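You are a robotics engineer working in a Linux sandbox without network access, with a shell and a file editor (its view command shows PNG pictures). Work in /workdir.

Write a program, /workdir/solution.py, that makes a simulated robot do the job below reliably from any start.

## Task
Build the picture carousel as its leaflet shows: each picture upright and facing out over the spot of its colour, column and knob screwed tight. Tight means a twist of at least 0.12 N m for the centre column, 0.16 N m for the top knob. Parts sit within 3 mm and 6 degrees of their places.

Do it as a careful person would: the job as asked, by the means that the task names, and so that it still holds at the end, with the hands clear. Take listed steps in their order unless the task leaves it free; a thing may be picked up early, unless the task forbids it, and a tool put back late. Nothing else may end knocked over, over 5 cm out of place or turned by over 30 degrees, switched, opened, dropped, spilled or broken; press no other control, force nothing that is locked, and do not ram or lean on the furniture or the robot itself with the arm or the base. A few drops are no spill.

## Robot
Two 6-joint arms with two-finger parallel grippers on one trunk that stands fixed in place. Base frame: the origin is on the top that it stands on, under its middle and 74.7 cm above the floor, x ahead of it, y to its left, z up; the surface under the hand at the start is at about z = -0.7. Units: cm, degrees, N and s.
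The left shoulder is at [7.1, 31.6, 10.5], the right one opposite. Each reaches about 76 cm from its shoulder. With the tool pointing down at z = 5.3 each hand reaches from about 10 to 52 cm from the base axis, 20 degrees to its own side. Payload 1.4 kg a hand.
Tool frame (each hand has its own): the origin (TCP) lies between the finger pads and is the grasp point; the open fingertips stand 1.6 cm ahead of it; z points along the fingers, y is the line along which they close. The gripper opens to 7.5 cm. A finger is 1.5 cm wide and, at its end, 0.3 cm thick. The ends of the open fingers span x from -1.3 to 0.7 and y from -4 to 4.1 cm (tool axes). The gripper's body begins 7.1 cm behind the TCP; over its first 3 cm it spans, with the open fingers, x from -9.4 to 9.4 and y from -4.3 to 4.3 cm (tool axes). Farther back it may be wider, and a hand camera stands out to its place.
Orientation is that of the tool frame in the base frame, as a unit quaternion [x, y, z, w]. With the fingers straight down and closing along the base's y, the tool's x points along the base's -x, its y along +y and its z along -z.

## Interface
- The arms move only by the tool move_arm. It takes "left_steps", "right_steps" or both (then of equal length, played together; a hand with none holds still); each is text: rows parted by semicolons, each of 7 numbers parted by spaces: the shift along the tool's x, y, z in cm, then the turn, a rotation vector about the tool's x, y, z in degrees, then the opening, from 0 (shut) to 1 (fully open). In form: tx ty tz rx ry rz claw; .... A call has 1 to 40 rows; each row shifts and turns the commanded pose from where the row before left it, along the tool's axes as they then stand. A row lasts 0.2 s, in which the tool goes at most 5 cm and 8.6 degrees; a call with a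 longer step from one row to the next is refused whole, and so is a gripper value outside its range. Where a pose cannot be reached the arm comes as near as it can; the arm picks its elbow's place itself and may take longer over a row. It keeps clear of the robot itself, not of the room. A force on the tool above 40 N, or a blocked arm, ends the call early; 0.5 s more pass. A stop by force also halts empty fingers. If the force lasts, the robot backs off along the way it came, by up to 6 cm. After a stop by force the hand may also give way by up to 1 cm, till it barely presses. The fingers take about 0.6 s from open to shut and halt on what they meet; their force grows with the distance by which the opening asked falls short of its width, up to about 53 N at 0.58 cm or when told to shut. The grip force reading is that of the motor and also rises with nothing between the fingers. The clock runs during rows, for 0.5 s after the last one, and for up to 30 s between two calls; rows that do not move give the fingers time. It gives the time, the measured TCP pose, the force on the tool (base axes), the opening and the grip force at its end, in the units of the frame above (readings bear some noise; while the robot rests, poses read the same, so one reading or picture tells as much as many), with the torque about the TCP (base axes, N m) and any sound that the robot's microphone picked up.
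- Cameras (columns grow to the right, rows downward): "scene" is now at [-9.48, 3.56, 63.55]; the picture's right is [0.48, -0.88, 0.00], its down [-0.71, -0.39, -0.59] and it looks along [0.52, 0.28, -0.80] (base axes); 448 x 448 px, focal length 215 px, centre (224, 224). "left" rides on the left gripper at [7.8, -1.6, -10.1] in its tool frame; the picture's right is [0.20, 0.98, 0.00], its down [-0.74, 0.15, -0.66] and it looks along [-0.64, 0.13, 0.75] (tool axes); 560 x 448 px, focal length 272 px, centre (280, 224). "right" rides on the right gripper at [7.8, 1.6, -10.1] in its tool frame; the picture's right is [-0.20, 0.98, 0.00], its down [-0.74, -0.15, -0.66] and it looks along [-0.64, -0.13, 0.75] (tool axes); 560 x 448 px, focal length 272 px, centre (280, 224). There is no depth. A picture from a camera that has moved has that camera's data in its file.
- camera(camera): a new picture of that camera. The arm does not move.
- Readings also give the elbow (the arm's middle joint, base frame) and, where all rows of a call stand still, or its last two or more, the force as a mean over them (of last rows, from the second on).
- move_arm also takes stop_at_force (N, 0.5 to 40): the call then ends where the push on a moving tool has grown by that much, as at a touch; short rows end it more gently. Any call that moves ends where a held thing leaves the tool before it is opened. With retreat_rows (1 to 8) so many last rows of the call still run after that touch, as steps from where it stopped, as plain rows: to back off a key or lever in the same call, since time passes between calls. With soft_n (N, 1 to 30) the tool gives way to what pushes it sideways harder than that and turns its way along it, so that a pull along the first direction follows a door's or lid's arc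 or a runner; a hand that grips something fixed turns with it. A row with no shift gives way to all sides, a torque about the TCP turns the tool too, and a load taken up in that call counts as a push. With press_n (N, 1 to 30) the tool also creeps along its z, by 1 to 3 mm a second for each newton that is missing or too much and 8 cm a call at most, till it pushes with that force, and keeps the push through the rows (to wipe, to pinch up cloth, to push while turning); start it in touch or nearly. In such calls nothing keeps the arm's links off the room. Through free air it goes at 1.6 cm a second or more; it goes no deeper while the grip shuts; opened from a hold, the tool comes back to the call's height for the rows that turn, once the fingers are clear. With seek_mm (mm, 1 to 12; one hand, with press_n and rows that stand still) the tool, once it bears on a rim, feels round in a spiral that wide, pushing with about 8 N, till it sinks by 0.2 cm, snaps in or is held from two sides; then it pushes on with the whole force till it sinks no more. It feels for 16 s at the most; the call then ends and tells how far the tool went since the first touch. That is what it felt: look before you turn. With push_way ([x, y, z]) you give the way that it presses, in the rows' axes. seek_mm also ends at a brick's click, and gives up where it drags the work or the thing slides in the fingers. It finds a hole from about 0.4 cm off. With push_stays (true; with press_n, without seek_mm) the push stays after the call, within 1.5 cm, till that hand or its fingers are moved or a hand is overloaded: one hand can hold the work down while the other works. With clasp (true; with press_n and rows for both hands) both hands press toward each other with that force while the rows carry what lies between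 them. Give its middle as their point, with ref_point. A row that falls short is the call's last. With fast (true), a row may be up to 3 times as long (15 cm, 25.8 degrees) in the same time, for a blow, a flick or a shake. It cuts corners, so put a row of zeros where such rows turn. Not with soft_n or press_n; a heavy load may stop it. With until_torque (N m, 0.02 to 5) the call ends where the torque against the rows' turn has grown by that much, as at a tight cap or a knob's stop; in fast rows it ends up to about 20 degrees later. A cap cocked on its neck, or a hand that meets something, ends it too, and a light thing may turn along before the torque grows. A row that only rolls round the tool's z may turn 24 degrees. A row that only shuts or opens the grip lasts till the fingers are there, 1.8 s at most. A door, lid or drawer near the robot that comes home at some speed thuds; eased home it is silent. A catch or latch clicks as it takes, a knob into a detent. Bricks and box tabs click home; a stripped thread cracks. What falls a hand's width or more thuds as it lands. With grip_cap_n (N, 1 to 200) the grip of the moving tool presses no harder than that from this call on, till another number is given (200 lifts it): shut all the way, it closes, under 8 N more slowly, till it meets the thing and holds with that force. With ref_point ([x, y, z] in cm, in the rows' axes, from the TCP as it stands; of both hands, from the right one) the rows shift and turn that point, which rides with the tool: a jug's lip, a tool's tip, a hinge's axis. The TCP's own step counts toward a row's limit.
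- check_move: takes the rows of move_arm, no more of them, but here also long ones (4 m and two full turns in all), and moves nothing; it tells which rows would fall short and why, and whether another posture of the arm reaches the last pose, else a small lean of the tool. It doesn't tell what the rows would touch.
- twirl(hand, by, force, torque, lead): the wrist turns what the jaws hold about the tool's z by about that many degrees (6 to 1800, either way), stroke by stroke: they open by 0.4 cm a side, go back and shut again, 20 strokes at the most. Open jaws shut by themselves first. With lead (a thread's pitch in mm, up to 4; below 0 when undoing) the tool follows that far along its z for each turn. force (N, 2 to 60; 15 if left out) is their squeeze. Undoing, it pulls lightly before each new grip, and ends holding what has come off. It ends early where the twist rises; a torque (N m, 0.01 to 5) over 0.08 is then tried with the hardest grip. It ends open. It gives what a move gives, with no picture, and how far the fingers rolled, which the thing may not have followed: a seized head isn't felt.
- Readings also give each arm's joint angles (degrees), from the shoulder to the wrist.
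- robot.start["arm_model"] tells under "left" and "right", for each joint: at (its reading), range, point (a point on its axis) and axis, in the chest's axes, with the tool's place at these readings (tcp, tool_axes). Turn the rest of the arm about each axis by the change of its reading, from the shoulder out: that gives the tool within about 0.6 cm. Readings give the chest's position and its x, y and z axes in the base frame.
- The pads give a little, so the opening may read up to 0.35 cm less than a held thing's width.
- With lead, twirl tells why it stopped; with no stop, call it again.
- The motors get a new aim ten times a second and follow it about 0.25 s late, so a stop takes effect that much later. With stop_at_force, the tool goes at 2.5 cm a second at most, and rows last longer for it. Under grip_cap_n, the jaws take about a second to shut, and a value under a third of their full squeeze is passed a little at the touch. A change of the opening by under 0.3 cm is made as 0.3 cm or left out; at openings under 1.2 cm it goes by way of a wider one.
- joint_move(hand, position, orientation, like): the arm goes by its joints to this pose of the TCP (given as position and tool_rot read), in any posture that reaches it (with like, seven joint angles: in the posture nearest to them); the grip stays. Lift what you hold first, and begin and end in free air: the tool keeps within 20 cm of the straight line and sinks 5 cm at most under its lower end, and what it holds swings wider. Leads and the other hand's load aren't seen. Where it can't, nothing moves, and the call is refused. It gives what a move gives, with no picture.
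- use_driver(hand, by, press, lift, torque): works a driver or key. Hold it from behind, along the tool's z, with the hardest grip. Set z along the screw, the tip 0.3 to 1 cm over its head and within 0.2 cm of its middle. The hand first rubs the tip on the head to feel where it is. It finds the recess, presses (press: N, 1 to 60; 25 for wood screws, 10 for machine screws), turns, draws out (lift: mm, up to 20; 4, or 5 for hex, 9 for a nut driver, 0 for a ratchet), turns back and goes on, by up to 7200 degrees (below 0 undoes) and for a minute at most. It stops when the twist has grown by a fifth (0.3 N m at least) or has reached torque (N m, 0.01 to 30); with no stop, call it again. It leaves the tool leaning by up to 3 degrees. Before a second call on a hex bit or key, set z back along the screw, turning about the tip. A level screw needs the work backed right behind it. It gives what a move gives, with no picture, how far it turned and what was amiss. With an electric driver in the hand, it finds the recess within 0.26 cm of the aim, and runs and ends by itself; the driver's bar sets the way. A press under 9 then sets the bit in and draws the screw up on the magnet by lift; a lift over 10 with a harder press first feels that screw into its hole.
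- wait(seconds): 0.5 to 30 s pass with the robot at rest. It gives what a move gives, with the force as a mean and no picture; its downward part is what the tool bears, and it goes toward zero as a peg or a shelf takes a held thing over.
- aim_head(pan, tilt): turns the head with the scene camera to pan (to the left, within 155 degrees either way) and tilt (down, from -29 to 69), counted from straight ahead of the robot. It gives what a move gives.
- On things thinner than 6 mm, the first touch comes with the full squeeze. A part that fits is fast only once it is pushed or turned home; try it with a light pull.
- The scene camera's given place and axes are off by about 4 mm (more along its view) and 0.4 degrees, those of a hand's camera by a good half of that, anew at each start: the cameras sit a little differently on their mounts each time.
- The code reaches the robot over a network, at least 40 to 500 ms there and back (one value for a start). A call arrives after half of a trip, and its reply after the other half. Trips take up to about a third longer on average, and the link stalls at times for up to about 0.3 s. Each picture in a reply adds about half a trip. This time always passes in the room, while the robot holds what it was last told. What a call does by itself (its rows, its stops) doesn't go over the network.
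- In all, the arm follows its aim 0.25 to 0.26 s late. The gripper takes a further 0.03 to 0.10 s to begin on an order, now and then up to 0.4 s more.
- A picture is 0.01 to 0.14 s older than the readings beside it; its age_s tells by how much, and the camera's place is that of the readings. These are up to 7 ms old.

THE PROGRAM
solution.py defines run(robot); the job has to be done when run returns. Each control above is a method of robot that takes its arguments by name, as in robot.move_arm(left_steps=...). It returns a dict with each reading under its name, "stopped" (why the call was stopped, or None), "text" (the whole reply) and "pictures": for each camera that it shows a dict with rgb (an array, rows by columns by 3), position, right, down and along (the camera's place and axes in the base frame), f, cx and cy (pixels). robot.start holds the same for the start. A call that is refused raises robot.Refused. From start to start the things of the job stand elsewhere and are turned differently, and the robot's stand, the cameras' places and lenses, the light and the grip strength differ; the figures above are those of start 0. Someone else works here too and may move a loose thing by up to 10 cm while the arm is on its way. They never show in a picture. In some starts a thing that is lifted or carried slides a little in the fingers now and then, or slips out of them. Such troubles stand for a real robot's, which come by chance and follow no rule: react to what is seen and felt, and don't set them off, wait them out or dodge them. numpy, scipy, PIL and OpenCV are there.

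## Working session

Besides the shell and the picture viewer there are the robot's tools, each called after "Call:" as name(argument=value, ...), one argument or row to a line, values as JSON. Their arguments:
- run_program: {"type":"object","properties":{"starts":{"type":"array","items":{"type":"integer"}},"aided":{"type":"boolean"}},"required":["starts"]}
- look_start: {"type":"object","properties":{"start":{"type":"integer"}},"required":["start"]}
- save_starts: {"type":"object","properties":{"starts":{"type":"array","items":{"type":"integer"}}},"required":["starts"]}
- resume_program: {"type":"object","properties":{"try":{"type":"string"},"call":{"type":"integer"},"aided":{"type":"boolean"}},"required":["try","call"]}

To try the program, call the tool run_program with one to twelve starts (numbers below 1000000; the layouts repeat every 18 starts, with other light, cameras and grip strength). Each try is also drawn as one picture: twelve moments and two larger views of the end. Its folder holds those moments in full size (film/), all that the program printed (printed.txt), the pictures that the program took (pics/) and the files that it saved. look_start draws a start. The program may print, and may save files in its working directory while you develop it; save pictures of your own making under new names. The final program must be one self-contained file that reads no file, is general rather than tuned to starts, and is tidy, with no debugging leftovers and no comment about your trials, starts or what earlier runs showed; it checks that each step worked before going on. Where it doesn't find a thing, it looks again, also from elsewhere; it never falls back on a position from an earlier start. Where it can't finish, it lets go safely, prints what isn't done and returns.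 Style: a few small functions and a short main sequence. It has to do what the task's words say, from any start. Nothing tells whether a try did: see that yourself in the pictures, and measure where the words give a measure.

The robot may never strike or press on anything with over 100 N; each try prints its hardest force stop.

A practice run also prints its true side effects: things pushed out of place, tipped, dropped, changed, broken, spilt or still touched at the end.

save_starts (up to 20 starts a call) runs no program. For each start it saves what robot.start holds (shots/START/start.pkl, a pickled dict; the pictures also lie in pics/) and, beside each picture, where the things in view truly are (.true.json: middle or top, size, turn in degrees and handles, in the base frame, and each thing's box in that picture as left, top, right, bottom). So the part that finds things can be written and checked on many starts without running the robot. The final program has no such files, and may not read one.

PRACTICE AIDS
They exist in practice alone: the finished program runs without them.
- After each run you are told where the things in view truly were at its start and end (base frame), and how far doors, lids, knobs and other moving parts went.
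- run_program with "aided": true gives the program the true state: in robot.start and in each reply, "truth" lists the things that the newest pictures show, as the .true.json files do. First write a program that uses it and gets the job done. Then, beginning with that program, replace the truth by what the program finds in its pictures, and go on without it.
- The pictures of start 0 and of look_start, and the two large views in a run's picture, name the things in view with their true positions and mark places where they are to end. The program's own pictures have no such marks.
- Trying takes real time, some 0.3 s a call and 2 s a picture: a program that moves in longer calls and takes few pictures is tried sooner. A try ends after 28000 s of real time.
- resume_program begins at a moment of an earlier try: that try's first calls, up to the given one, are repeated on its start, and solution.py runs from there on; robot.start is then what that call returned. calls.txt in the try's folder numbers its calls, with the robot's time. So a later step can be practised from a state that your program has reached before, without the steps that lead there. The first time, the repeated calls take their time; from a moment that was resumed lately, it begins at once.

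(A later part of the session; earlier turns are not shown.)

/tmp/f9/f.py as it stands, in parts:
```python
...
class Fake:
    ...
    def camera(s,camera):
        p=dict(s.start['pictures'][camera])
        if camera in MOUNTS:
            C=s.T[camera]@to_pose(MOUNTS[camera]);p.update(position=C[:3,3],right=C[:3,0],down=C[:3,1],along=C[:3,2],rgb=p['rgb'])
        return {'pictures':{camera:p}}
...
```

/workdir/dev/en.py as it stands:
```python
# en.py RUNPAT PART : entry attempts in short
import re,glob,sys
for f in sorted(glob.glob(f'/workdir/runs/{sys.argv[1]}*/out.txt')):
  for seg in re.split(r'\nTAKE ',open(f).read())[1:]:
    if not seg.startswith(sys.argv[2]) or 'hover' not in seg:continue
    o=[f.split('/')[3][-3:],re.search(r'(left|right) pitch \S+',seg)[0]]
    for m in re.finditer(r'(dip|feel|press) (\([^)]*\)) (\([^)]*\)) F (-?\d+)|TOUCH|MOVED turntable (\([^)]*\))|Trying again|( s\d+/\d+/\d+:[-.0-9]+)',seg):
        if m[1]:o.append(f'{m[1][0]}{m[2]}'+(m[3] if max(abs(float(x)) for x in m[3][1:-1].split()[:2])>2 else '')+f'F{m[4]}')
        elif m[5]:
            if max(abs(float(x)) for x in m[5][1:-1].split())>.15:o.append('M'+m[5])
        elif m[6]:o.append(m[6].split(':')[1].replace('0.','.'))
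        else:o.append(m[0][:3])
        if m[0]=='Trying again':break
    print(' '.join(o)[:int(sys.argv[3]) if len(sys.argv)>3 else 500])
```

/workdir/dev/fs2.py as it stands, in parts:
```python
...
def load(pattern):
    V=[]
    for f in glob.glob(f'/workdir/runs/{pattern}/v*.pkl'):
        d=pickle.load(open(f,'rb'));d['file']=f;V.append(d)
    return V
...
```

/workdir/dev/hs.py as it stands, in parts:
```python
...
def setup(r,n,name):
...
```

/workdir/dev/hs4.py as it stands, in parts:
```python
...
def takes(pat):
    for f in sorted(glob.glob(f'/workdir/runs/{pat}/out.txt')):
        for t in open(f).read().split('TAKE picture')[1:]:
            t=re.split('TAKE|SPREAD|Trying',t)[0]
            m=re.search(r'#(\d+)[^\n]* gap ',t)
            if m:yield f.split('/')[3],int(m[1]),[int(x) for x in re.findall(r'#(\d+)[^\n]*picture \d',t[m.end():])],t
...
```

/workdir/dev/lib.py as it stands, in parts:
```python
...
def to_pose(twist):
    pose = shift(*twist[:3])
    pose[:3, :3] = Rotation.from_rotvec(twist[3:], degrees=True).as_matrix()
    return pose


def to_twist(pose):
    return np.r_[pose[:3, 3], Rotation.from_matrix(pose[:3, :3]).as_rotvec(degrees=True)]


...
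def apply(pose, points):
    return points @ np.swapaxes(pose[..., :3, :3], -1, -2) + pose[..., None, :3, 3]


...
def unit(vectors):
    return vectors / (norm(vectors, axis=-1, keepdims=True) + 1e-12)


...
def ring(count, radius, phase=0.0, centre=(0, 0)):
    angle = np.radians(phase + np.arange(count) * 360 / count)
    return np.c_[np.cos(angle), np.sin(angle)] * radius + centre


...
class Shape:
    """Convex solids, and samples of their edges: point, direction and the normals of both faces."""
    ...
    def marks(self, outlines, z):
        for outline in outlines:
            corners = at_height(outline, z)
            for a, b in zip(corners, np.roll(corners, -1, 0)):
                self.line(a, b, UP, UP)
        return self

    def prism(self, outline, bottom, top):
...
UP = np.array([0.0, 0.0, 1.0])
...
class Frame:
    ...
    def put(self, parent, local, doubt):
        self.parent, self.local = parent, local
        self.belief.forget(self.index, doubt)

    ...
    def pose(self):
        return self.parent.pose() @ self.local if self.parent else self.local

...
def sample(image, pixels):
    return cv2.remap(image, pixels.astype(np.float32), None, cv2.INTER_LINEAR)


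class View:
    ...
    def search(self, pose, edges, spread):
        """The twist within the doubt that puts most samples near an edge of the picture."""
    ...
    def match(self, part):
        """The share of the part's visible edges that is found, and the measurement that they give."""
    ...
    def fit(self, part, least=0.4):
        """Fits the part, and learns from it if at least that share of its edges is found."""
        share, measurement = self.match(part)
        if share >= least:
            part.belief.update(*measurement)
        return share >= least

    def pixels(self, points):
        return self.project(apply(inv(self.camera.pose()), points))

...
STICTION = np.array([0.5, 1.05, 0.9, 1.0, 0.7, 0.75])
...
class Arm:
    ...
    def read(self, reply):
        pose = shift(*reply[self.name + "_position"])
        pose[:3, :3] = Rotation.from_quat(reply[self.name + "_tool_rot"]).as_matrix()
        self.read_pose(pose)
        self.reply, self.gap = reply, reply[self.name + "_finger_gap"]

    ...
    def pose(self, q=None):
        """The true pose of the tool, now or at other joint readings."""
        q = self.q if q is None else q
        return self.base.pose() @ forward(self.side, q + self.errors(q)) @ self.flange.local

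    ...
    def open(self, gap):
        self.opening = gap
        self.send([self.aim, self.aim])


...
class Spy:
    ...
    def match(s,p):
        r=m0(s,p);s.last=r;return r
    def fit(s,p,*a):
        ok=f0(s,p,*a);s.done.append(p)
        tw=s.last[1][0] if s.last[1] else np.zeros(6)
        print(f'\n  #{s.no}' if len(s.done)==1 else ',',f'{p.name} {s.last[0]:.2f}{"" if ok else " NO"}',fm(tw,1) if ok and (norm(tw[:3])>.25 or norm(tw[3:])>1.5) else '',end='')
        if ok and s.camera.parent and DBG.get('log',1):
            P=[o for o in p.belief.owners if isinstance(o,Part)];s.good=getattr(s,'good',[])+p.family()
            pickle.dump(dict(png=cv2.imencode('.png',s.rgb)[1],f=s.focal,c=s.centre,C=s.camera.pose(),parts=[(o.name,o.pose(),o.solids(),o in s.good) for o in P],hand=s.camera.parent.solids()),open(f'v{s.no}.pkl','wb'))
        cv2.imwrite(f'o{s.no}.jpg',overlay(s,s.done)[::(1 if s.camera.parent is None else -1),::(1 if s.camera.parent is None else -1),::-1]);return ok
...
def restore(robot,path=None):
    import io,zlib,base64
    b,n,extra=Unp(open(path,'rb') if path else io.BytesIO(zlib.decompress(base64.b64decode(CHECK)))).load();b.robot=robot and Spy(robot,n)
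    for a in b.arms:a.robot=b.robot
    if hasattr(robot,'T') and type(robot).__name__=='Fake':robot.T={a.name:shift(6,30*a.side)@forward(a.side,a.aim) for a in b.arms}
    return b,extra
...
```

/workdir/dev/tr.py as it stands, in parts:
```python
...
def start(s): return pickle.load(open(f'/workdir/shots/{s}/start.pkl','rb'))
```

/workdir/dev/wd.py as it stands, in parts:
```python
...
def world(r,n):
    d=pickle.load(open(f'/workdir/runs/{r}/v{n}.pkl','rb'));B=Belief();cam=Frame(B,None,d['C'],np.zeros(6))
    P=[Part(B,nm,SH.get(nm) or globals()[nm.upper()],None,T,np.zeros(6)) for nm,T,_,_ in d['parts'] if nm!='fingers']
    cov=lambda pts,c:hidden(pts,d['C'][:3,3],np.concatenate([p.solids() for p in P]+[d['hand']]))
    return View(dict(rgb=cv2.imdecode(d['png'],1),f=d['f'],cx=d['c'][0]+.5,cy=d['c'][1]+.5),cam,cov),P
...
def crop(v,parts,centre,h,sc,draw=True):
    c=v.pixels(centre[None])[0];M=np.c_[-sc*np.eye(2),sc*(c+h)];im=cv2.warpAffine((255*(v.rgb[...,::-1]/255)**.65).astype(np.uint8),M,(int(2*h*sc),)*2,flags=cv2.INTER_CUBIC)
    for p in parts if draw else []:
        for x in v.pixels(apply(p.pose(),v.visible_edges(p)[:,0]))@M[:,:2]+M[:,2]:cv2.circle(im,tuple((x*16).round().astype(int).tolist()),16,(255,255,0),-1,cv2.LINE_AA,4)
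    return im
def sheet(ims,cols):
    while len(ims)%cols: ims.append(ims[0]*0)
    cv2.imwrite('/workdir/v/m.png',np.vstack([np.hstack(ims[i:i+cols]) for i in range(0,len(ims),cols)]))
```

```bash
cd /workdir/dev; python3 - <<'E'
from hs import *
def mk(R,z0,z1,r,z2,mode):
    s=Shape(0).prism(ring(20,R),z0,z1)
    return s.marks([ring(14,r)],z2) if mode else s
for name,p0,p1 in (('glide',(0.7,.08,1.02,0,0),(.7,.08,.98,.58,1.1)),('collar',(1.1,0,.9,.45,.9),(1.1,0,.9,.45,.9))):
  V=[]
  for f in sorted(glob.glob('/workdir/runs/03[45]*/out.txt')):
    t=open(f).read().split('TAKE '+name)
    if len(t)>1:
        t=t[1];m=re.search(r' gap ',t)
        for n in re.findall(r'#(\d+)',t[:m.start() if m else 0])[-2:]:
            try:
                v,P=world(f.split('/')[3],n);p=[x for x in P if x.name==name][0];V.append((v,p,p.pose()))
            except FileNotFoundError:pass
  def ev(par,mode):
    S=[];T=[]
    for v,p,T0 in V:
        p.shape=mk(*par,mode);p.put(None,T0,[.15,.15,.08,.05,.05,0]);s,m=v.match(p);S.append(s)
        p.put(None,T0@to_pose(m[0]),[.15,.15,.08,3,3,0]);s,m=v.match(p)
        d=unit((inv(T0)@v.camera.pose())[:3,3]*[1,1,0]);T.append(m[0][3:]@np.cross(UP,d))
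    return np.round([np.mean(S),np.mean(T),np.std(T)],2)
  print(name,len(V),ev(p0,p0[3]>0))
  par=np.array(p1);best=ev(par,1)
  for st in (.04,):
      for i in range(5):
        for sg in (1,-1):
            while True:
                p2=par.copy();p2[i]+=sg*st*(.5 if i in(0,3) else 1);r=ev(p2,1)
                if r[0]>best[0]:best,par=r,p2
                else:break
  print(par,best)
E
cd ..; python3 dev/en.py 035 picture 200 | awk '{n=gsub(/ d\(/," d("); c[n]++; if(n>1)print} END{for(k in c)print k,c[k]}'; grep -o '#[0-9]* .*SLID [-0-9.]*' runs/035*/out.txt | sed -E 's/runs.035_start//; s/.out.txt//; s/ turntable.*SLID/ SLID/' | tr '\n' ';'
```

```text
126 left pitch 12 M(.1 -.2 .2) d(.78 -.24 -.20)F3 M(-.1 .2 -.2) d(-.00 -.17 -1.31)(0 3 -0)F0 p(-.02 -.05 -8.73)F3
126 left pitch 15 d(.58 -.00 .19)F6 d(-.00 -.28 -1.41)(0 4 0)F-1 p(-.11 -.14 -8.56)F2
126 left pitch 20 d(.63 -.14 .14)F5 d(.16 -.11 -1.31)(1 3 -0)F0 p(-.23 -.13 -8.48)F2
127 left pitch 32 d(.59 -.11 -.06)F4 d(.11 -.09 -1.65)(0 3 0)F0 p(-.00 .06 -8.62)F3
130 left pitch 12 d(.57 .02 .07)F6 d(-.04 -.00 -1.47)(0 4 0)F-3 p(.02 -.09 -8.60)F2
131 right pitch 12 M(-.2 .0 .2) d(.06 -.96 -.48)F6 M(.1 .0 -.2) M(-.1 .0 .2) d(-.29 -.32 -.42)F5 M(.2 -.1 -.2) d(.08 -.07 -1.39)(-0 -3 -0)F1 p(.08 -.10 -8.82)F3
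131 left pitch 20 M(.0 -.1 .2) d(.82 -.16 -.07)F2 M(.0 .1 -.2) d(-.05 -.01 -1.57)(1 3 -0)F-1 p(-.14 .09 -8.53)F3
134 left pitch 18 d(.12 .14 -1.21)(0 3 1)F0 p(.21 .14 -7.40)F3 d(.02 .03 -1.26)(0 3 0)F-1 p(.27 -.04 -7.46)F2 d(.02 -.08 -1.29)(1 4 -1)F-1 p(.26 .12 -7.46)F2 d(.39 -.08 -1.18)(0 3 1)F0 p(-.21 .05 -8.5
137 left pitch 15 d(.30 .02 -.06)F4 d(.03 -.05 -1.58)(0 4 0)F-3 p(.02 .12 -8.75)F2
137 left pitch 15 d(.44 -.18 -.10)F5 d(.23 -.23 -.11)F4 d(.05 -.12 -1.44)(0 3 -0)F-2 p(-.14 -.04 -8.72)F1
137 left pitch 15 d(.43 .04 -.02)F4 d(.10 -.00 -1.43)(1 3 -0)F0 p(-.00 -.01 -8.70)F3
138 left pitch 20 M(.1 -.2 .2) d(.40 -.82 -.26)F5 M(-.1 .2 -.1) d(.08 -.09 -1.42)(0 5 -0)F-1 p(-.07 -.05 -8.66)F0
138 left pitch 20 M(.1 -.1 .3) d(.57 -.30 -.16)F6 M(-.1 .2 -.2) d(.07 -.14 -1.32)(-0 5 -0)F-2 p(-.10 -.08 -8.62)F0
138 left pitch 20 M(.1 -.2 .2) d(.84 -.39 -.02)F5 M(.0 .2 -.1) M(.0 -.2 .1) d(.19 -.61 -.15)F3 M(.0 .2 -.1) M(.0 -.2 .1) d(.75 -.37 -.06)F5 d(.44 -.19 -1.27)(-0 5 -1)F0 p(.06 -.08 -8.62)F1
141 left pitch 20 d(1.06 .01 .08)F5 d(.02 -.04 -1.36)(0 4 0)F0 p(-.02 -.03 -8.62)F1
142 right pitch 18 M(-.2 .0 .2) d(-.18 -.60 -.40)F2 M(.2 .0 -.2) M(-.2 .0 .2) d(-.15 -.20 -.31)F4 M(.2 -.1 -.2) d(-.09 -.14 -1.42)(-0 -3 -0)F-1 p(.04 -.14 -8.73)F3
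0 1
1 55
2 11
3 3
4 2
126:#147 SLID 0.85;126:#149 SLID 0.75;126:#153 SLID 0.7;126:#154 SLID -1.1;126:#159 SLID -0.9;126:#163 SLID -1.15;126:#222 SLID -1.1;132:#133 SLID -0.7;137:#199 SLID -0.4;137:#201 SLID 0.5;Traceback (most recent call last):
  File "<stdin>", line 22, in <module>
  File "<stdin>", line 19, in ev
TypeError: 'NoneType' object is not subscriptable
```

```bash
cd /workdir; grep -n -B9 -A3 -m1 'Trying' runs/035_start126/out.txt | cut -c1-250; echo; grep -B3 -A3 -m1 'Trying' runs/035_start131/out.txt | cut -c1-250; echo;  grep -B7 -A1 'Trying' runs/035_start142/out.txt | cut -c1-300
```

```text
215-TURNED -232.11476052118456
216-TAKE picture t=928.3 call=525 left pitch 10 [62, 20, 88, 60, 86, -38]
217-  #143 picture rack 0.62 , picture 0.67  m1.2 m0.3
218-  #144 picture rack 0.62 , picture 0.66  m0.9
219-  #145 picture rack 0.63 , picture 0.73  pad 7.7 (.01 .13) gap 0.2
220-  #146 picture 0.76 
221-  #147 turntable 0.57 , picture 0.54  SLID 0.85 ERR (.07 -.07 .85) z 12.95 tilt 6 0
222-  #148 turntable 0.56 , picture 0.48  ERR (.07 -.08 .85) z 12.95 tilt 6 0, post 0.55 , post 0.55  GRV (.06 -.01 .06 -.00) m3.0 m0.6
223-  #149 turntable 0.56 , picture 0.50  SLID 0.75 ERR (.07 -.08 1.59) z 10.55 tilt 2 0, post 0.54 , post 0.50  GRV (.05 -.00 .08 .01) m1.3 MOVED turntable (.0 -.2 .2) 0 tilt 5 m9.4 m8.2 m9.0 m7.6
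224:  #150 turntable 0.32 NO Trying again, since the turntable is not where it was.
225- MOVED turntable (.0 .2 -.2) 1 tilt 0
226-  #151 picture rack 0.75 , turntable 0.55 (.0 .1 .2 .1 .0 1.3), roof 0.72 (-.2 -.3 .3 .0 -.0 .2), post rack 0.75 , tray 0.78 (-.2 -.2 .4 -.1 -.1 -.1)
227-  #152 turntable 0.69 (-.3 .0 .1 .4 -.1 .1)

  #96 turntable 0.51 , post 0.64  ERR (.05 .01 .09) z 4.45 tilt 5 0 m5.3 m3.4 m2.3 m1.2 m1.8
  #97 turntable 0.51 , post 0.60  ERR (.05 .03 .06) z 2.55 tilt 2 0 m0.9
   hover (-.09 .28 .86) (2 0 0) F 1 MOVED turntable (-.2 .1 .2) -2 tilt 5 dip (.11 .08 -.17) (-0 -0 0) F 5 (.11 .08 -.17) (.11 .08 -.17) (.11 -.03 -.16) (.07 .10 -.14) (.16 .06 -.13) (-.10 .04 -.14) MOVED turntable (.1 .0 -.1) 2 tilt 1 (.23 .30 -.03)
  #98 turntable 0.23 NO Trying again, since the turntable is not where it was.

  #99 picture rack 0.75 , turntable 0.60 (.1 -.2 .2 .1 .1 9.9), roof 0.71 (-.4 -.1 .3 .0 -.0 .1), post rack 0.61 (-.2 .1 .2 -.1 -.0 -.7), tray 0.83 (-.2 .1 .5 -.1 -.1 .6)
  #100 turntable 0.51 NO 

  #112 turntable 0.58 , post 0.53  ERR (.06 -.02 -.14) z 4.45 tilt 5 0
  #113 turntable 0.57 , post 0.55  ERR (.06 -.02 -.15) z 4.45 tilt 5 0 m4.1 m3.1 m0.5
  #114 turntable 0.59 , post 0.52  ERR (.06 .02 -.11) z 2.75 tilt 2 0 m0.5
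   hover (.15 .03 .89) (1 -2 0) F 1 MOVED turntable (-.2 .1 .2) -3 tilt 5 dip (.02 -.10 -.52) (-1 0 -0) F 3 (.02 -.10 -.52) (.02 -.10 -.52) (.02 -.10 -.52) feel (.02 -.10 -.52) (-1 0 -0) F 3
   press (-.02 -.03 -.53) (-1 0 0) F 6 (-.02 -.03 .47)
   press (.00 -.07 -.59) (-0 0 -0) F 10 (.00 -.07 .41) MOVED turntable (-.2 .1 .3) -2 tilt 7
   press (-.20 -.17 -.93) (-1 1 0) F 10 (-.20 -.17 .07) MOVED turntable (.4 -.2 -.5) 1 tilt 0
  #115 turntable 0.50 , post 0.53 (.1 .1 1.0 -3.4 -.9 -.3) (.00 .05 1.09)Trying again, since the post stands too high.

--
  #239 turntable 0.78 , collar 0.27 NO  ERR (-.08 -.12 .46) z 14.8 tilt 39 0 m0.6
   hover (-.32 .07 1.31) (-0 -3 -1) F -1 dip (.40 .19 .01) (-1 -0 -0) F 3 (.40 .19 .01) (.40 .19 .01) TOUCH (.40 .19 .00) (.38 .09 .01) (.26 .02 -.05) (.29 .11 -.04) (.20 .02 -.04) (.27 .21 -.03) (.15 -.19 -.01) (.19 .23 -.02) feel (.19 .23 -.02) (0 -1 -0) F 8
  #240 turntable 0.78 , collar 0.30 NO  ERR (-.06 -.14 .43) z 14.6 tilt 45 0 m1.9 m1.4 m1.7 m0.2
  #241 turntable 0.80 , collar 0.40 (.6 -.0 .1 -.1 .1 .0) ERR (.36 .30 .53) z 14.7 tilt 45 0 m4.7 m4.2 m3.9 m3.5 m3.5
  #242 turntable 0.77 , collar 0.57 (.5 .1 .2 3.7 36.3 -12.3) ERR (.80 1.06 .87) z 14.6 tilt 43 0 m20.3 m16.8 MOVED turntable (.1 .2 .2) -1 tilt 4 m11.1 MOVED turntable (-.1 -.2 -.2) 0 tilt 0 m10.9 m4.5
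  #243 turntable 0.67 , collar 0.69 (-1.2 -.0 -1.4 -4.2 6.2 12.2) ERR (-.69 -.37 -.14) z 14.1 tilt 9 0 m6.4 m4.4 m2.7 m0.7
  #244 turntable 0.62 , collar 0.58 (-.1 -.0 .0 -1.0 -.4 3.3) ERR (-.79 -.32 -.10) z 14.7 tilt 3 0 m2.0 m1.1 m1.6 m1.7 m0.4
  #245 turntable 0.65 , collar 0.78 (.4 -.0 .0 -.6 -2.1 1.1) ERR (-.60 -.00 -.11) z 15.2 tilt 1 0 m3.7 m0.4Trying again, since the right hand could not be lined up.
```

```bash
cd /workdir/dev; python3 - <<'E'
from hs import *
ims=[]
for r,n in [('035_start126',147),('035_start126',149),('035_start137',199)]:
    v,p,g,P=setup(r,n,'picture')
    side=np.sign((inv(p.pose())@v.camera.pose())[0,3])
    ims.append(crop(v,[p],apply(p.pose(),np.array([[2.8*side,0,1]]))[0],70,3))
for r,n in [('035_start142',233),('035_start142',236),('035_start142',239)]:
    v,P=world(r,n);p=[x for x in P if x.name=='collar'][0]
    ims.append(crop(v,[p],apply(p.pose(),np.array([[0,0,.3]]))[0],70,3))
sheet(ims,3)
E
cd ..; awk '/TAKE collar/{f=1} f' runs/035_start142/out.txt | cut -c1-260 | sed -n '1,11p;20,34p'
```

```text
TAKE collar t=1250.9 call=818 right pitch 15 [8, 26, 96, 44, 89, -4]
  #227 tray 0.66 , collar 0.93  m6.5 m2.1 m1.1 m0.8
  #228 tray 0.64 , collar 0.92  m0.6
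  #229 tray 0.59 , collar 0.89  pad 0.65 (-.05 .00) gap 2.07
  #230 collar 0.86 (.1 .0 -.1 -.0 1.5 .0)
  #231 turntable 0.83 , collar 0.82  ERR (-.22 -.28 .11) z 16.9 tilt 7 0
  #232 turntable 0.82 , collar 0.82  ERR (-.21 -.27 .09) z 16.9 tilt 7 0 m4.8 m1.6 m0.4
  #233 turntable 0.81 , collar 0.88  ERR (-.18 -.20 .10) z 14.6 tilt 2 0 m0.5
   hover (-.17 .07 .75) (-0 -2 3) F -1 dip (.48 .12 -.33) (0 1 3) F 3 (.48 .12 -.33) (.48 .12 -.33) TOUCH (.46 .12 .00) (.41 .04 .00) (.17 .02 -.05) (.30 .12 -.04) (.17 .03 -.05) (.20 .22 -.06) (.15 -.09 -.07) (.16 .17 -.05) feel (.16 .17 -.05) (0 -1 -0) F 6
  #234 turntable 0.81 , collar 0.27 NO  ERR (-.03 -.14 .30) z 14.8 tilt 38 0 m2.9 m0.9 m0.6
  #235 turntable 0.80 , collar 0.28 NO  ERR (-.11 -.07 .30) z 15.0 tilt 38 0 m0.7
  #241 turntable 0.80 , collar 0.40 (.6 -.0 .1 -.1 .1 .0) ERR (.36 .30 .53) z 14.7 tilt 45 0 m4.7 m4.2 m3.9 m3.5 m3.5
  #242 turntable 0.77 , collar 0.57 (.5 .1 .2 3.7 36.3 -12.3) ERR (.80 1.06 .87) z 14.6 tilt 43 0 m20.3 m16.8 MOVED turntable (.1 .2 .2) -1 tilt 4 m11.1 MOVED turntable (-.1 -.2 -.2) 0 tilt 0 m10.9 m4.5
  #243 turntable 0.67 , collar 0.69 (-1.2 -.0 -1.4 -4.2 6.2 12.2) ERR (-.69 -.37 -.14) z 14.1 tilt 9 0 m6.4 m4.4 m2.7 m0.7
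  #244 turntable 0.62 , collar 0.58 (-.1 -.0 .0 -1.0 -.4 3.3) ERR (-.79 -.32 -.10) z 14.7 tilt 3 0 m2.0 m1.1 m1.6 m1.7 m0.4
  #245 turntable 0.65 , collar 0.78 (.4 -.0 .0 -.6 -2.1 1.1) ERR (-.60 -.00 -.11) z 15.2 tilt 1 0 m3.7 m0.4Trying again, since the right hand could not be lined up.

  #246 picture rack 0.76 (-.3 .1 .3 .0 .0 -.1), turntable 0.53 , post rack 0.80 (.3 .1 -.2 .0 -.0 .1), tray 0.86 (-.4 .5 .8 -.1 -.1 -.0)
  #247 turntable 0.72 , collar 0.68  ERR (-.67 -.58 .01) z 16.9 tilt 7 0
  #248 turntable 0.73 , collar 0.63  ERR (-.68 -.56 .02) z 16.9 tilt 7 0 m1.9 m1.2 m1.6 m1.2 m0.5
  #249 turntable 0.66 , collar 0.66  ERR (-.68 -.45 .07) z 14.9 tilt 10 0 m1.0
   hover (-.26 .11 1.02) (-2 -1 -2) F 0 dip (.67 -.26 -.19) (-0 -0 -1) F 0 (.67 -.26 -.19) (.67 -.26 -.19) TOUCH (.67 -.26 -.00) (.59 -.19 -.06) (.06 -.47 .02) (.46 .29 .05) (.07 -.55 .02) (.52 .27 .01) (.20 -.44 -.71) (.20 -.44 -.71) feel (.20 -.44 -.71) (0 1
   press (.51 -.26 -1.07) (-0 -1 1) F 0 (.51 -.26 .58)
   press (.68 -.19 -1.09) (0 -1 1) F 2 (.68 -.19 .56)
   press (.75 -.08 -1.27) (1 -1 1) F 2 (.75 -.08 .38) (.75 -.08 .38)
  #250 turntable 0.63 , collar 0.34  (-.02 -.07 -.11) ERR (-1.63 -1.73 .39) z 11.8 tilt 90 0 DEV (-.02 -.07 -.11 .64 .27 -.00)
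```

View /workdir/v/m.png

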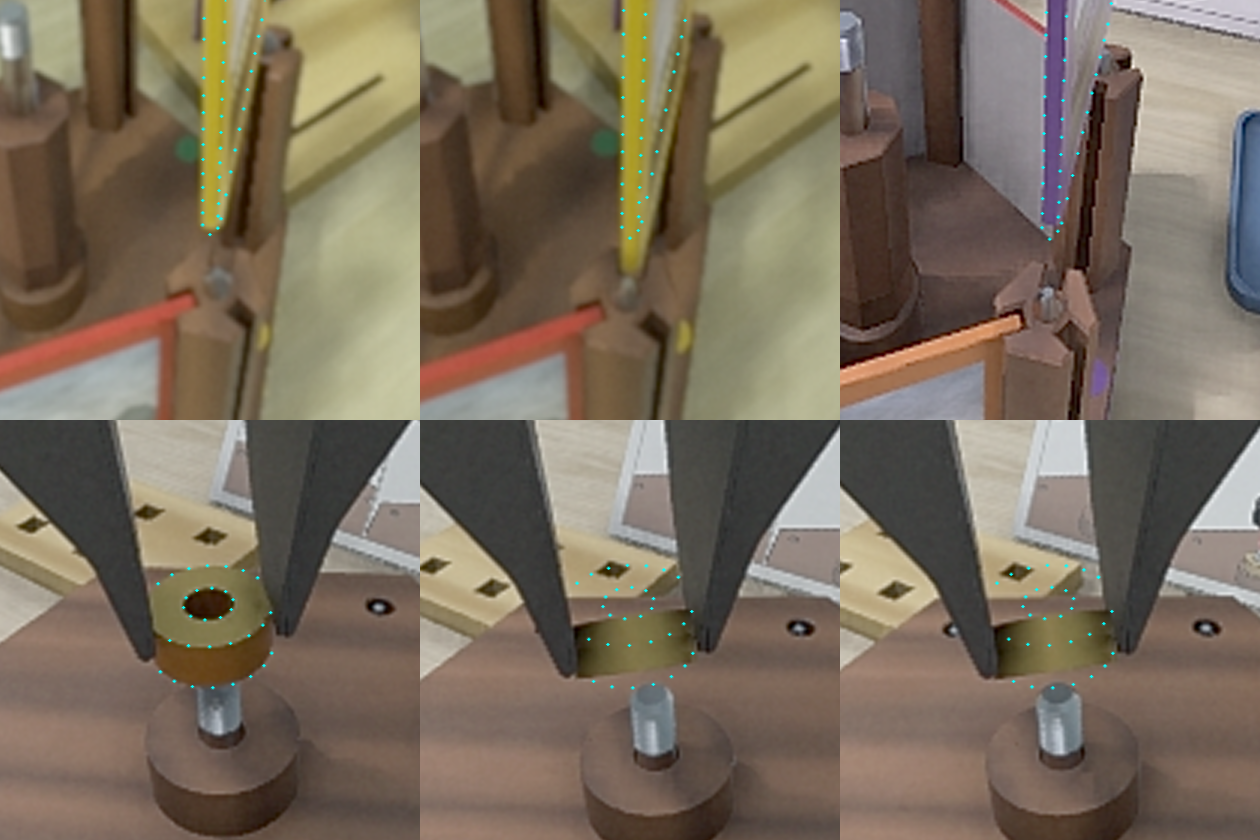

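```bash
cd /workdir; python3 dev/en.py '03[45]' collar 150; grep -h -o 'collar [0-9.]* .*ERR ([^)]*) z [0-9.]* tilt [0-9]* [0-9]* DEV' runs/035*/out.txt | sed -E 's/collar ([0-9.]+).* z /\1 z/' | tr '\n' ';'; echo; python3 dev/en.py 035 post 400 | sed -E 's/ M\([^)]*\)//g; s/\(-?[0-9] -?[0-9] -?[0-9]\)//g' | awk '{match($0,/d\([^ ]* [^ ]* [^)]*\)/); split(substr($0,RSTART,RLENGTH-1),a," "); if(a[3]+0>-0.85)print; else n++} END{print n}' | cut -c1-220;  python3 dev/en.py 035 roof 200| sed -E 's/ M\([^)]*\)//g'
```

```text
108 left pitch 15 d(-.05 -.01 -1.39)(3 3 -1)F1 f(-.05 -.01 -1.39)(3 3 -1)F1 p(-.04 .03 -1.46)F1
110 left pitch 10 d(.06 -.07 -1.52)(3 3 -1)F-1 f(.06 -.07 -1.52)(3 3 -1)F-1 p(.12 .01 -1.58)F1
111 right pitch 15 d(-.03 .06 .09)F3 TOU f(-.02 .04 -.55)F-3 d(-.02 -.07 -1.48)F0 f(-.02 -.07 -1.48)F0 p(-.04 -.05 -1.47)F3
112 left pitch 10 d(.04 -.05 .10)F6 TOU f(.16 .14 .04)F6 d(-.03 .08 .02)F6 TOU f(-.32 -.12 -.90)F2 p(-.15 -.06 -1.48)F1
113 right pitch 10 d(-.03 .10 -.01)F5 TOU f(.18 .21 .06)F-1 d(.02 .05 -1.57)F1 f(.02 .05 -1.57)F1 p(-.04 .05 -1.54)F2
115 right pitch 10 d(.03 .03 -1.40)F0 f(.03 .03 -1.40)F0 p(-.00 -.00 -1.45)F2 p(.02 -.01 -1.44)F2 p(.01 -.01 -1.44)F5
118 right pitch 10 d(-.01 .03 -1.29)F-1 f(-.01 .03 -1.29)F-1 p(-.06 .07 -1.36)F3 p(-.04 .03 -1.35)F4 p(-.03 -.05 -1.36)F4
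122 right pitch 15 d(.09 .07 .19)F8 TOU f(.15 .17 .00)F6 d(-.06 .06 -1.19)(2 5 -0)F-1 f(-.06 .06 -1.19)(2 5 -0)F-1 p(-.14 .09 -1.50)F0
126 left pitch 15 d(-.09 .06 -1.35)(3 3 -2)F-1 f(-.09 .06 -1.35)(3 3 -2)F-1 p(-.02 .15 -1.46)F1
127 right pitch 30 d(.08 .13 -.01)F1 TOU f(.73 .68 .05)F-3 d(.30 .25 -.06)F0 TOU f(.18 .46 .06)F-1 d(-.01 .07 -1.56)F0 f(-.01 .07 -1.56)F0 p(-.07 .08 
130 left pitch 10 d(-.07 -.01 -1.38)(1 4 -5)F0 f(-.07 -.01 -1.38)(1 4 -5)F0 p(-.14 -.06 -1.42)F0 p(-.15 -.08 -1.47)F2
131 right pitch 10 d(.02 -.10 .00)F4 TOU f(.19 -.01 -.88)F-3 p(-.11 .09 -1.41)F2 p(-.14 .11 -1.42)F4 p(-.13 .07 -1.45)F4
132 right pitch 30 d(-.10 .03 -.14)F5 TOU f(-.14 -.05 -1.44)F4 p(-.15 .14 -1.47)F1
134 right pitch 20 d(-.03 .05 .06)F2 TOU f(.38 .44 .06)F-2 d(-.01 .08 -1.49)F-1 f(-.01 .08 -1.49)F-1 p(.12 -.01 -1.48)F2
137 left pitch 10 d(-.13 -.06 -1.34)(1 3 0)F-1 f(-.13 -.06 -1.34)(1 3 0)F-1 p(-.11 -.08 -1.44)F2 p(-.10 -.05 -1.44)F3 p(-.08 -.02 -1.44)F4
138 left pitch 15 d(.11 .04 -1.23)(1 4 -2)F-1 f(.11 .04 -1.23)(1 4 -2)F-1 p(.03 .09 -1.59)F1
139 right pitch 20 d(.15 .20 .11)F3 TOU f(.09 .20 .02)F-1 d(.02 .07 -1.49)F1 f(.02 .07 -1.49)F1 p(.07 -.03 -1.55)F1
141 left pitch 15 d(-.17 .02 -1.27)(4 3 3)F-1 f(-.17 .02 -1.27)(4 3 3)F-1 p(-.24 .12 -1.49)F1
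142 right pitch 15 d(.48 .12 -.33)F3 TOU f(.16 .17 -.05)F6 d(.30 .08 -.13)F4 TOU f(.14 .18 .03)F7 d(.32 .12 -.02)F4 TOU f(.16 .20 .02)F6 d(.40 .19 .01
143 right pitch 15 d(-.09 -.02 -1.49)(-0 3 1)F-1 f(-.09 -.02 -1.49)(-0 3 1)F-1 p(-.12 .00 -1.50)F2
0.64 z12.4 tilt 0 0 DEV;0.81 z12.4 tilt 0 0 DEV;0.67 z12.4 tilt 0 0 DEV;0.58 z12.4 tilt 0 0 DEV;0.78 z12.4 tilt 0 0 DEV;0.82 z12.4 tilt 0 0 DEV;0.69 z12.4 tilt 0 0 DEV;0.34 z11.8 tilt 90 0 DEV;0.70 z12.4 tilt 0 0 DEV;
126 left pitch 5 d(-.06 -.21 -.77)F0 f(-.06 -.21 -.77)F0 p(.01 -.18 -1.10)F6
126 left pitch 10 d(.10 -.24 -.24)F6 f(-.13 -.06 -.26)F5 d(.10 -.12 -.99)F3 f(.10 -.12 -.99)F3 p(.08 -.13 -1.03)F5
131 left pitch 10 d(.11 .08 -.17)F5 f(.04 1.36 .05)F0 Try
131 left pitch 10 d(-.06 .00 -.23)F4 f(-.21 .04 -.61)F2 p(-.12 .00 -1.07)F4
134 left pitch 10 d(-.14 -.07 -.68)F4 f(-.14 -.07 -.68)F4 p(-.14 .04 -.79)F6 p(-.14 .00 -.84)F10
134 left pitch 10 d(-.08 -.04 -.63)F4 f(-.08 -.04 -.63)F4 p(-.08 .01 -.68)F6 p(-.12 .02 -.71)F8 p(-.15 .03 -.80)F11
137 left pitch 10 d(.00 -.16 -.64)F0 f(.00 -.16 -.64)F0 p(.07 -.20 -1.00)F5
137 left pitch 15 d(.06 -.08 -.73)F3 f(.06 -.08 -.73)F3 p(.15 -.09 -.79)F6 p(.03 .02 -.90)F9
137 left pitch 15 d(.05 -.19 -.79)F2 f(.05 -.19 -.79)F2 p(.15 -.12 -.86)F8
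137 left pitch 20 d(.04 -.11 -.83)F4 f(.04 -.11 -.83)F4 p(.12 -.13 -.84)F6
137 left pitch 25 d(-.08 -.14 -.81)F2 f(-.08 -.14 -.81)F2 p(-.04 -.17 -.85)F7
138 left pitch 15 d(-.02 .04 -.75)F3 f(-.02 .04 -.75)F3 p(.04 .05 -.84)F6
138 left pitch 15 d(.15 -.28 -.70)F4 f(.15 -.28 -.70)F4 p(.19 -.35 -.73)F8 p(.18 -.36 -.78)F10 p(.22 -.39 -.88)F10
138 left pitch 25 d(-.10 -.04 -.78)F4 f(-.10 -.04 -.78)F4 p(-.05 -.03 -.82)F6
139 left pitch 15 d(-.01 -.15 -.48)F6 f(-.21 .07 -.80)F2 p(-.24 .12 -1.06)F6
141 left pitch 10 d(.48 .01 -.32)F7 f(.42 .51 -.15)F5 d(.01 -.27 -.83)F2 f(.01 -.27 -.83)F2 p(-.04 -.31 -.91)F7
141 left pitch 10 d(-.11 -.10 -.67)F4 f(-.11 -.10 -.67)F4 p(-.05 -.06 -.77)F6 p(-.15 -.08 -.84)F10
141 left pitch 10 d(-.00 -.11 -.12)F9 f(.19 -.00 -.08)F7 d(-.20 -.12 -.90)F2 f(-.20 -.12 -.90)F2 p(-.21 -.11 -.92)F7
142 left pitch 20 d(.08 -.06 .00)F1 TOU f(-.13 -.29 -.53)F5 p(-.09 -.10 -.78)F4 p(-.07 -.20 -.91)F10
142 left pitch 15 d(.05 -.03 -.26)F1 f(.22 .16 -.87)F2 p(.17 .17 -1.16)F8
142 left pitch 15 d(.08 -.16 -.75)F1 f(.08 -.16 -.75)F1 p(.09 -.23 -1.04)F6
142 left pitch 10 d(.02 -.10 -.52)F3 f(.02 -.10 -.52)F3 p(-.02 -.03 -.53)F6 p(.00 -.07 -.59)F10 p(-.20 -.17 -.93)F10 Try
142 right pitch 10 d(.01 -.08 -.17)F3 f(.34 -.16 -.61)F3 p(.24 -.17 -.85)F1
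143 left pitch 25 d(-.06 -.02 -.52)F1 f(-.06 -.02 -.52)F1 p(-.09 -.10 -1.11)F5
49
126 left pitch 10 d(.08 -.00 -1.51)(-4 2 -0)F-2 f(.08 -.00 -1.51)(-4 2 -0)F-2 p(.02 .04 -3.41)F7
127 left pitch 15 d(.06 -.06 -1.64)(-3 1 -0)F-2 f(.06 -.06 -1.64)(-3 1 -0)F-2 p(-.06 -.04 -3.39)F8
130 left pitch 15 d(.03 .05 -1.64)(-5 2 -0)F-2 f(.03 .05 -1.64)(-5 2 -0)F-2 p(-.06 -.01 -3.54)F7
131 left pitch 15 d(.07 .01 -1.43)(0 3 -0)F-1 f(.07 .01 -1.43)(0 3 -0)F-1 p(.10 -.05 -3.50)F7
132 left pitch 15 d(.05 .04 -1.58)(-3 1 -0)F0 f(.05 .04 -1.58)(-3 1 -0)F0 p(.11 -.06 -3.58)F6
134 left pitch 15 d(.18 .06 -1.21)F0 f(.18 .06 -1.21)F0 p(-.02 -.08 -3.30)F7
137 left pitch 15 d(-.00 -.04 -1.51)(-4 1 -1)F-2 f(-.00 -.04 -1.51)(-4 1 -1)F-2 p(-.03 .04 -3.46)F6
138 left pitch 30 d(.01 -.02 -1.51)(-6 1 -1)F-1 f(.01 -.02 -1.51)(-6 1 -1)F-1 p(.06 -.12 -3.54)F6
139 left pitch 15 d(-.05 .03 -1.42)(-3 1 1)F0 f(-.05 .03 -1.42)(-3 1 1)F0 p(-.11 .00 -3.44)F7
141 left pitch 15 d(.14 -.02 -1.47)(-5 2 -0)F-2 f(.14 -.02 -1.47)(-5 2 -0)F-2 p(.05 .07 -3.42)F4
142 left pitch 20 d(.15 .06 -1.52)F-1 f(.15 .06 -1.52)F-1 p(.13 .00 -3.49)F8
143 left pitch 20 d(-.05 -.09 -1.69)F-3 f(-.05 -.09 -1.69)F-3 p(-.12 .15 -3.49)F9
```

```bash
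cd /workdir; python3 - <<'E'
import re,glob,numpy as np,collections
H=collections.defaultdict(list);D=collections.defaultdict(list)
for f in sorted(glob.glob('runs/03[45]*/out.txt')):
    for t in open(f).read().split('TAKE ')[1:]:
        name=t.split()[0];m=re.search(' gap ',t)
        if not m:continue
        for l in t[m.end():].split('Trying')[0].split('\n'):
            s=re.search(name+r' (\d\.\d\d)',l)
            if s:(D if 'DEV' in l else H)[name].append(float(s[1]))
for k in H:print(k,'held',len(H[k]),np.sort(H[k])[:12],np.median(H[k]),'| placed',np.sort(D[k])[:6],np.median(D[k]) if D[k] else '')
E
python3 dev/en.py 035 glide 200| sed -E 's/ M\([^)]*\)//g; s/\(-?[0-9]+ -?[0-9]+ -?[0-9]+\)//g' | grep 'TOU\|d(.*d('; python3 dev/en.py 035 turntable 200| sed -E 's/ M\([^)]*\)//g; s/\(-?[0-9]+ -?[0-9]+ -?[0-9]+\)//g'|grep TOU; python3 dev/en.py 035 column 250| grep 'd('|sed -E 's/ M\([^)]*\)//g; s/\(-?[0-9]+ -?[0-9]+ -?[0-9]+\)//g'
```

```text
glide held 304 [0.3  0.31 0.31 0.34 0.34 0.36 0.36 0.36 0.39 0.39 0.41 0.41] 0.68 | placed [0.6  0.6  0.61 0.87 0.9  0.9 ] 0.945
turntable held 116 [0.65 0.66 0.66 0.67 0.67 0.67 0.67 0.67 0.67 0.68 0.68 0.68] 0.71 | placed [0.75 0.76 0.76 0.76 0.77 0.78] 0.8
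column held 141 [0.4  0.41 0.43 0.43 0.44 0.44 0.45 0.45 0.46 0.46 0.47 0.47] 0.61 | placed [] 
post held 578 [0.43 0.43 0.44 0.44 0.49 0.51 0.51 0.51 0.51 0.51 0.51 0.51] 0.7 | placed [0.44 0.44 0.47 0.48 0.5  0.52] 0.68
picture held 666 [0.48 0.5  0.52 0.52 0.53 0.54 0.54 0.54 0.54 0.54 0.55 0.56] 0.73 | placed [] 
roof held 107 [0.62 0.64 0.64 0.64 0.64 0.65 0.65 0.65 0.66 0.66 0.66 0.67] 0.75 | placed [0.72 0.72 0.73 0.74 0.74 0.74] 0.78
collar held 110 [0.27 0.27 0.28 0.28 0.3  0.32 0.33 0.4  0.57 0.58 0.69 0.7 ] 0.88 | placed [0.58 0.64 0.67 0.69 0.7  0.7 ] 0.74
knob held 147 [0.54 0.54 0.56 0.56 0.57 0.58 0.59 0.6  0.6  0.6  0.61 0.61] 0.7 | placed [] 
126 left pitch 10 d(-.16 .04 -.08)F5 f(-.16 .19 -.09)F5 d(.10 .02 .15)F5 TOU f(.07 .11 -.02)F5 d(-.09 .06 -.14)F3
132 right pitch 10 d(.10 .01 .11)F1 TOU f(1.05 .81 .08)F-1 d(.03 -.05 .28)F1 TOU f(.01 -.07 -.25)F0
132 right pitch 15 d(-.13 -.05 .04)F2 TOU f(-.31 .02 -.55)F3
134 right pitch 10 d(.07 .04 .03)F2 TOU f(-.20 -.15 -.44)F3
134 right pitch 10 d(-.07 .08 .12)F4 TOU f(-.39 -.16 -.40)F3
143 right pitch 10 d(-.09 -.00 .06)F-1 TOU f(.03 -.01 -.59)F0 p(.06 -.01 -.71)F6
126 left pitch 5 d(-.03 .00 -.12)F4 TOU d(-.01 -.03 -.36)F1 f(-.01 -.03 -.36)F1 p(.03 .05 -.38)F3 .07 .06 .04 .08 .05 .04 .25
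127 left pitch 10 d(-.07 .06 -.10)F4 TOU d(-.04 .02 -.28)F1 f(-.04 .02 -.28)F1 p(.03 -.02 -.43)F3 .01 .04 .02 .05 .02 .03 .28
130 left pitch 30 d(.03 -.00 -.07)F5 TOU d(-.09 -.13 -.39)F2 f(-.09 -.13 -.39)F2 p(-.11 -.10 -.38)F3 .06 .06 .06 .05 .04 .02 .01 .08 .22 .23
131 left pitch 10 d(.05 .08 -.16)F2 TOU d(-.04 .06 -.35)F0 f(-.04 .06 -.35)F0 p(-.02 .10 -.36)F3 .06 .06 .03 .06 .05 .11 .27
132 left pitch 20 d(.03 -.17 -.16)F2 TOU d(.03 .04 -.42)F2 f(.03 .04 -.42)F2 p(.04 .08 -.41)F4 .06 .07 .06 .05 .06 .1 .13 .06 .29
134 left pitch 10 d(-.01 -.26 -.08)F5 TOU d(.04 -.05 -.35)F1 f(.04 -.05 -.35)F1 p(.05 -.02 -.38)F3 .04 -.02 .03 .01 .05 .03 .29
137 left pitch 35 d(-.11 .04 -.04)F5 TOU d(-.03 -.04 -.40)F0 f(-.03 -.04 -.40)F0 p(-.05 -.07 -.38)F3 .08 .08 .08 .06 .03 .06 .06 .04 .26
138 left pitch 15 d(-.07 .03 -.14)F7 TOU d(-.00 -.06 -.46)F3 f(-.00 -.06 -.46)F3 p(.07 -.08 -.45)F3 .06 .05 .06 .04 .05 .07 .05 .04 .22
139 left pitch 10 d(-.01 .02 -.14)F4 TOU d(-.04 -.00 -.41)F2 f(-.04 -.00 -.41)F2 p(-.05 -.04 -.41)F3 .1 .04 .04 .05 .07 .04 .08 .07 .27
141 left pitch 10 d(-.03 -.21 -.09)F7 TOU d(.03 -.04 -.34)F2 f(.03 -.04 -.34)F2 p(.05 -.08 -.32)F2 .01 .05 .04 .04 .04 .04 .25
142 left pitch 15 d(-.10 -.16 -.11)F1 TOU d(.06 -.02 -.31)F1 f(.06 -.02 -.31)F1 p(.02 .02 -.44)F5 .06 .04 .07 .06 .05 .06 .03 .04 .03 .03 .15 .35
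143 left pitch 15 d(-.29 -.03 -.09)F2 TOU d(.04 -.04 -.38)F0 f(.04 -.04 -.38)F0 p(.06 -.06 -.38)F3 .08 .05 .07 .09 .05 .04 .05 .07 .06 .06 .09 .3
```

```bash
cd /workdir/dev; python3 - <<'E'
from lib import *
import glob,re
print(0.8*STICTION)
for d in sorted(glob.glob('/workdir/runs/035*')):
    cs=sorted(int(re.search(r'c(\d+)\.pkl',f).group(1)) for f in glob.glob(d+'/c[0-9]*.pkl'))
    k=int(re.search(r'TAKE knob t=\S+ call=(\d+)',open(d+'/out.txt').read())[1]);c=max(x for x in cs if x<=k)
    b,_=restore(None,f'{d}/c{c}.pkl');print(d[-3:],c,[x for x in cs if x<c][-1],*[a.lag for a in b.arms])
E
```

```text
[0.4  0.84 0.72 0.8  0.56 0.6 ]
126 913 878 [0.33 0.8  0.87 0.89 0.85 0.88] [0.4  0.84 0.72 0.8  0.56 0.6 ]
127 767 706 [0.39 0.84 0.68 0.76 0.82 0.87] [ 0.23  1.26 -0.05  1.12  0.98  0.82]
130 781 751 [0.34 0.54 0.7  0.7  0.79 0.58] [0.4  0.84 0.72 0.8  0.56 0.6 ]
131 873 834 [0.3  0.97 0.57 0.87 0.69 0.93] [0.49 0.99 0.75 0.93 1.02 0.59]
132 801 772 [0.35 1.08 0.78 0.9  0.7  0.68] [0.45 1.03 0.52 1.16 0.66 0.99]
134 845 798 [0.34 0.51 0.73 0.63 0.92 0.89] [0.26 0.87 0.38 1.29 0.82 0.78]
137 761 731 [0.49 0.91 0.71 0.67 0.67 0.97] [0.4  0.84 0.72 0.8  0.56 0.6 ]
138 817 789 [0.41 0.43 0.84 0.56 0.58 0.64] [0.4  0.84 0.72 0.8  0.56 0.6 ]
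139 812 763 [0.32 0.89 0.67 0.58 0.52 0.79] [ 0.46  1.41 -0.07  0.76  0.8   0.9 ]
141 858 825 [0.59 0.84 0.04 0.64 0.82 0.89] [0.42 1.48 0.73 0.73 0.55 0.88]
142 948 816 [0.55 0.81 0.76 0.98 0.82 0.75] [0.53 0.02 0.96 1.02 0.78 0.89]
143 810 781 [0.45 1.06 0.68 0.81 0.71 0.9 ] [0.33 1.04 0.52 0.95 0.7  0.71]
```

```bash
cd /workdir; grep -n '  ! ' runs/035*/out.txt | cut -c1-250 | head; grep -B6 -A3 -m1 'passed its limit' runs/035_start134/out.txt | cut -c1-220; cd dev; cat > hs5.py <<'E'
from hs4 import *
S=[]
for r,n0,ns,t in takes('03[45]*'):
    try:v0,p0,g0,_=setup(r,n0,'picture')
    except FileNotFoundError:continue
    rel=inv(v0.camera.pose())@p0.pose()
    for n in ns[1:5]:
        try:v,p,g,P=setup(r,n,'picture')
        except FileNotFoundError:continue
        d=to_twist(inv(inv(v.camera.pose())@p.pose())@rel)*[1,0,1,0,1,0]
        p.put(None,p.pose()@to_pose(d),[0,.05,0,.5,0,.5]);v.fit(p,.3)
        side=np.sign((inv(p.pose())@v.camera.pose())[0,3]);heights=np.arange(5,-4,-0.05)
        S.append((r[-3:],n0,n,[sample(v.rgb.astype(np.float32),v.pixels(apply(p.pose(),np.outer(heights,UP)+[2.8*side,y,0]))[None])[0] for y in (0,-.08,.08)]))
pickle.dump(S,open('/tmp/strips.pkl','wb'));print(len(S))
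E
python3 hs5.py
```

```text
runs/035_start134/out.txt:362:   ! move_arm stopped in row 8 (right hand): the force on the tool passed its limit at 46 N (the readings are from after the stop); the commanded pose is now the measured oneTrying again, since the right arm was stopped.
runs/035_start134/out.txt:369:   ! move_arm left hand out of reach, approached as far as the arm can: row 22 (row 22: the arm would meet the robot's body; short by 0.3 cm and 1.0 degrees)
runs/035_start141/out.txt:361:   ! move_arm left hand out of reach, approached as far as the arm can: row 27 (row 27: the arm would meet the robot's body; short by 0.8 cm and 3.0 degrees)
runs/035_start141/out.txt:366:   ! move_arm left hand out of reach, approached as far as the arm can: row 27 (row 27: the arm would meet the robot's body; short by 0.8 cm and 3.0 degrees)
runs/035_start141/out.txt:371:   ! move_arm left hand out of reach, approached as far as the arm can: row 4 (row 4: the arm would meet the robot's body; short by 0.8 cm and 7.0 degrees)
runs/035_start141/out.txt:376:   ! move_arm left hand out of reach, approached as far as the arm can: row 27 (row 27: the arm would meet the robot's body; short by 0.5 cm and 2.0 degrees)
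   press (-.04 .40 .08) (0 -0 -0) F 3 s7/3/0:0.06
  #233 turntable 0.69 (.0 -.1 -.2 -.0 -.3 -.0) (-.13 -.13 .12) FAST True s2/3/2:0.05
  #235 turntable 0.72 Trying again, since the knob is not where it was.

  #236 picture rack 0.68 (-.1 .1 .6 .1 -.2 -.3), turntable 0.49 (.1 -.0 -.6 .1 -.1 .2), post rack 0.75 (-.3 -.1 .2 -.0 .0 -.3), tray 0.89 (-.3 .1 .5 -.0 -.1 -.9)
SEEK False (49.09 -3.20 .00)
   ! move_arm stopped in row 8 (right hand): the force on the tool passed its limit at 46 N (the readings are from after the stop); the commanded pose is now the measured oneTrying again, since the right arm was stopped.
 SYNC True (-.9 .1 -1.6 .8 -1.3 -.0)
  #256 picture rack 0.69 (-.3 .1 .6 .0 -.1 -.0), turntable 0.48 (.1 .2 -.5 .0 -.0 .1), post rack 0.74 , tray 0.89 (-.3 .1 .4 .0 -.1 -.1)
TAKE knob t=1535.4 call=952 left pitch 15 [45, -6, 100, 76, 90, -2]
431
```

```bash
cd /workdir/dev; python3 - <<'E'
from lib import *
S=pickle.load(open('/tmp/strips.pkl','rb'));H=np.arange(5,-4,-0.05)
def f(strip,off,ref,thr,k,win):
    strip=strip+off
    tone=np.log(strip/np.median(strip[ref[0]:ref[1]],0))
    u=np.minimum(norm(tone-k*tone.mean(1,keepdims=True),axis=1),2*thr)-thr;u[:ref[1]]=-1
    rough=np.cumsum(u).argmin()
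    change=np.pad(norm(strip[6:]-strip[:-6],axis=1),3)
    i=np.arange(len(strip))-rough
    return H[np.argmax((1+change)*(i>-win[0])*(i<win[1]))]
R=[]
for off in (10,30,60):
  for ref in ((0,45),(30,65)):
    for thr in (.07,.1,.15):
      for k in (.6,.85):
        for win in ((4,12),(6,20),(8,30)):
            e=np.array([f(s[3][0],off,ref,thr,k,win) for s in S]);bad=abs(e-.4)>.33
            R.append((bad.sum(),off,ref,thr,k,win,e))
R.sort(key=lambda r:r[0])
for r in R[:10]:print(r[:6])
e=R[0][6];print([(s[0],s[2],round(float(x),2)) for s,x in zip(S,e) if abs(x-.4)>.33],np.percentile(e,[5,25,50,75,95]))
print([r[0] for r in R if r[1:6]==(10,(0,45),.15,.6,(4,12))])
E
```

```text
(np.int64(28), 30, (30, 65), 0.07, 0.6, (4, 12))
(np.int64(28), 30, (30, 65), 0.1, 0.85, (4, 12))
(np.int64(28), 60, (0, 45), 0.07, 0.85, (4, 12))
(np.int64(28), 60, (30, 65), 0.1, 0.6, (4, 12))
(np.int64(29), 10, (30, 65), 0.15, 0.6, (4, 12))
(np.int64(29), 10, (30, 65), 0.15, 0.85, (4, 12))
(np.int64(29), 30, (0, 45), 0.1, 0.6, (4, 12))
(np.int64(29), 30, (30, 65), 0.1, 0.6, (4, 12))
(np.int64(29), 60, (0, 45), 0.07, 0.6, (4, 12))
(np.int64(29), 60, (0, 45), 0.1, 0.6, (4, 12))
[('108', 173, 0.05), ('108', 174, 0.05), ('111', 186, -0.45), ('111', 187, -0.45), ('111', 188, -0.45), ('113', 139, 1.55), ('113', 201, 0.05), ('118', 149, 1.6), ('119', 142, 1.9), ('119', 143, -1.9), ('119', 144, 1.15), ('119', 145, 1.4), ('122', 166, 0.05), ('126', 147, 1.3), ('126', 148, 1.75), ('126', 149, 0.95), ('126', 222, -0.75), ('126', 223, -0.75), ('126', 224, -0.7), ('131', 144, -0.05), ('131', 186, 0.05), ('132', 133, -0.3), ('132', 134, -0.3), ('132', 135, -0.3), ('132', 136, -0.3), ('137', 186, 0.05), ('137', 187, 0.05), ('142', 167, 0.05)] [0.1  0.3  0.4  0.45 0.53]
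[np.int64(31)]
```

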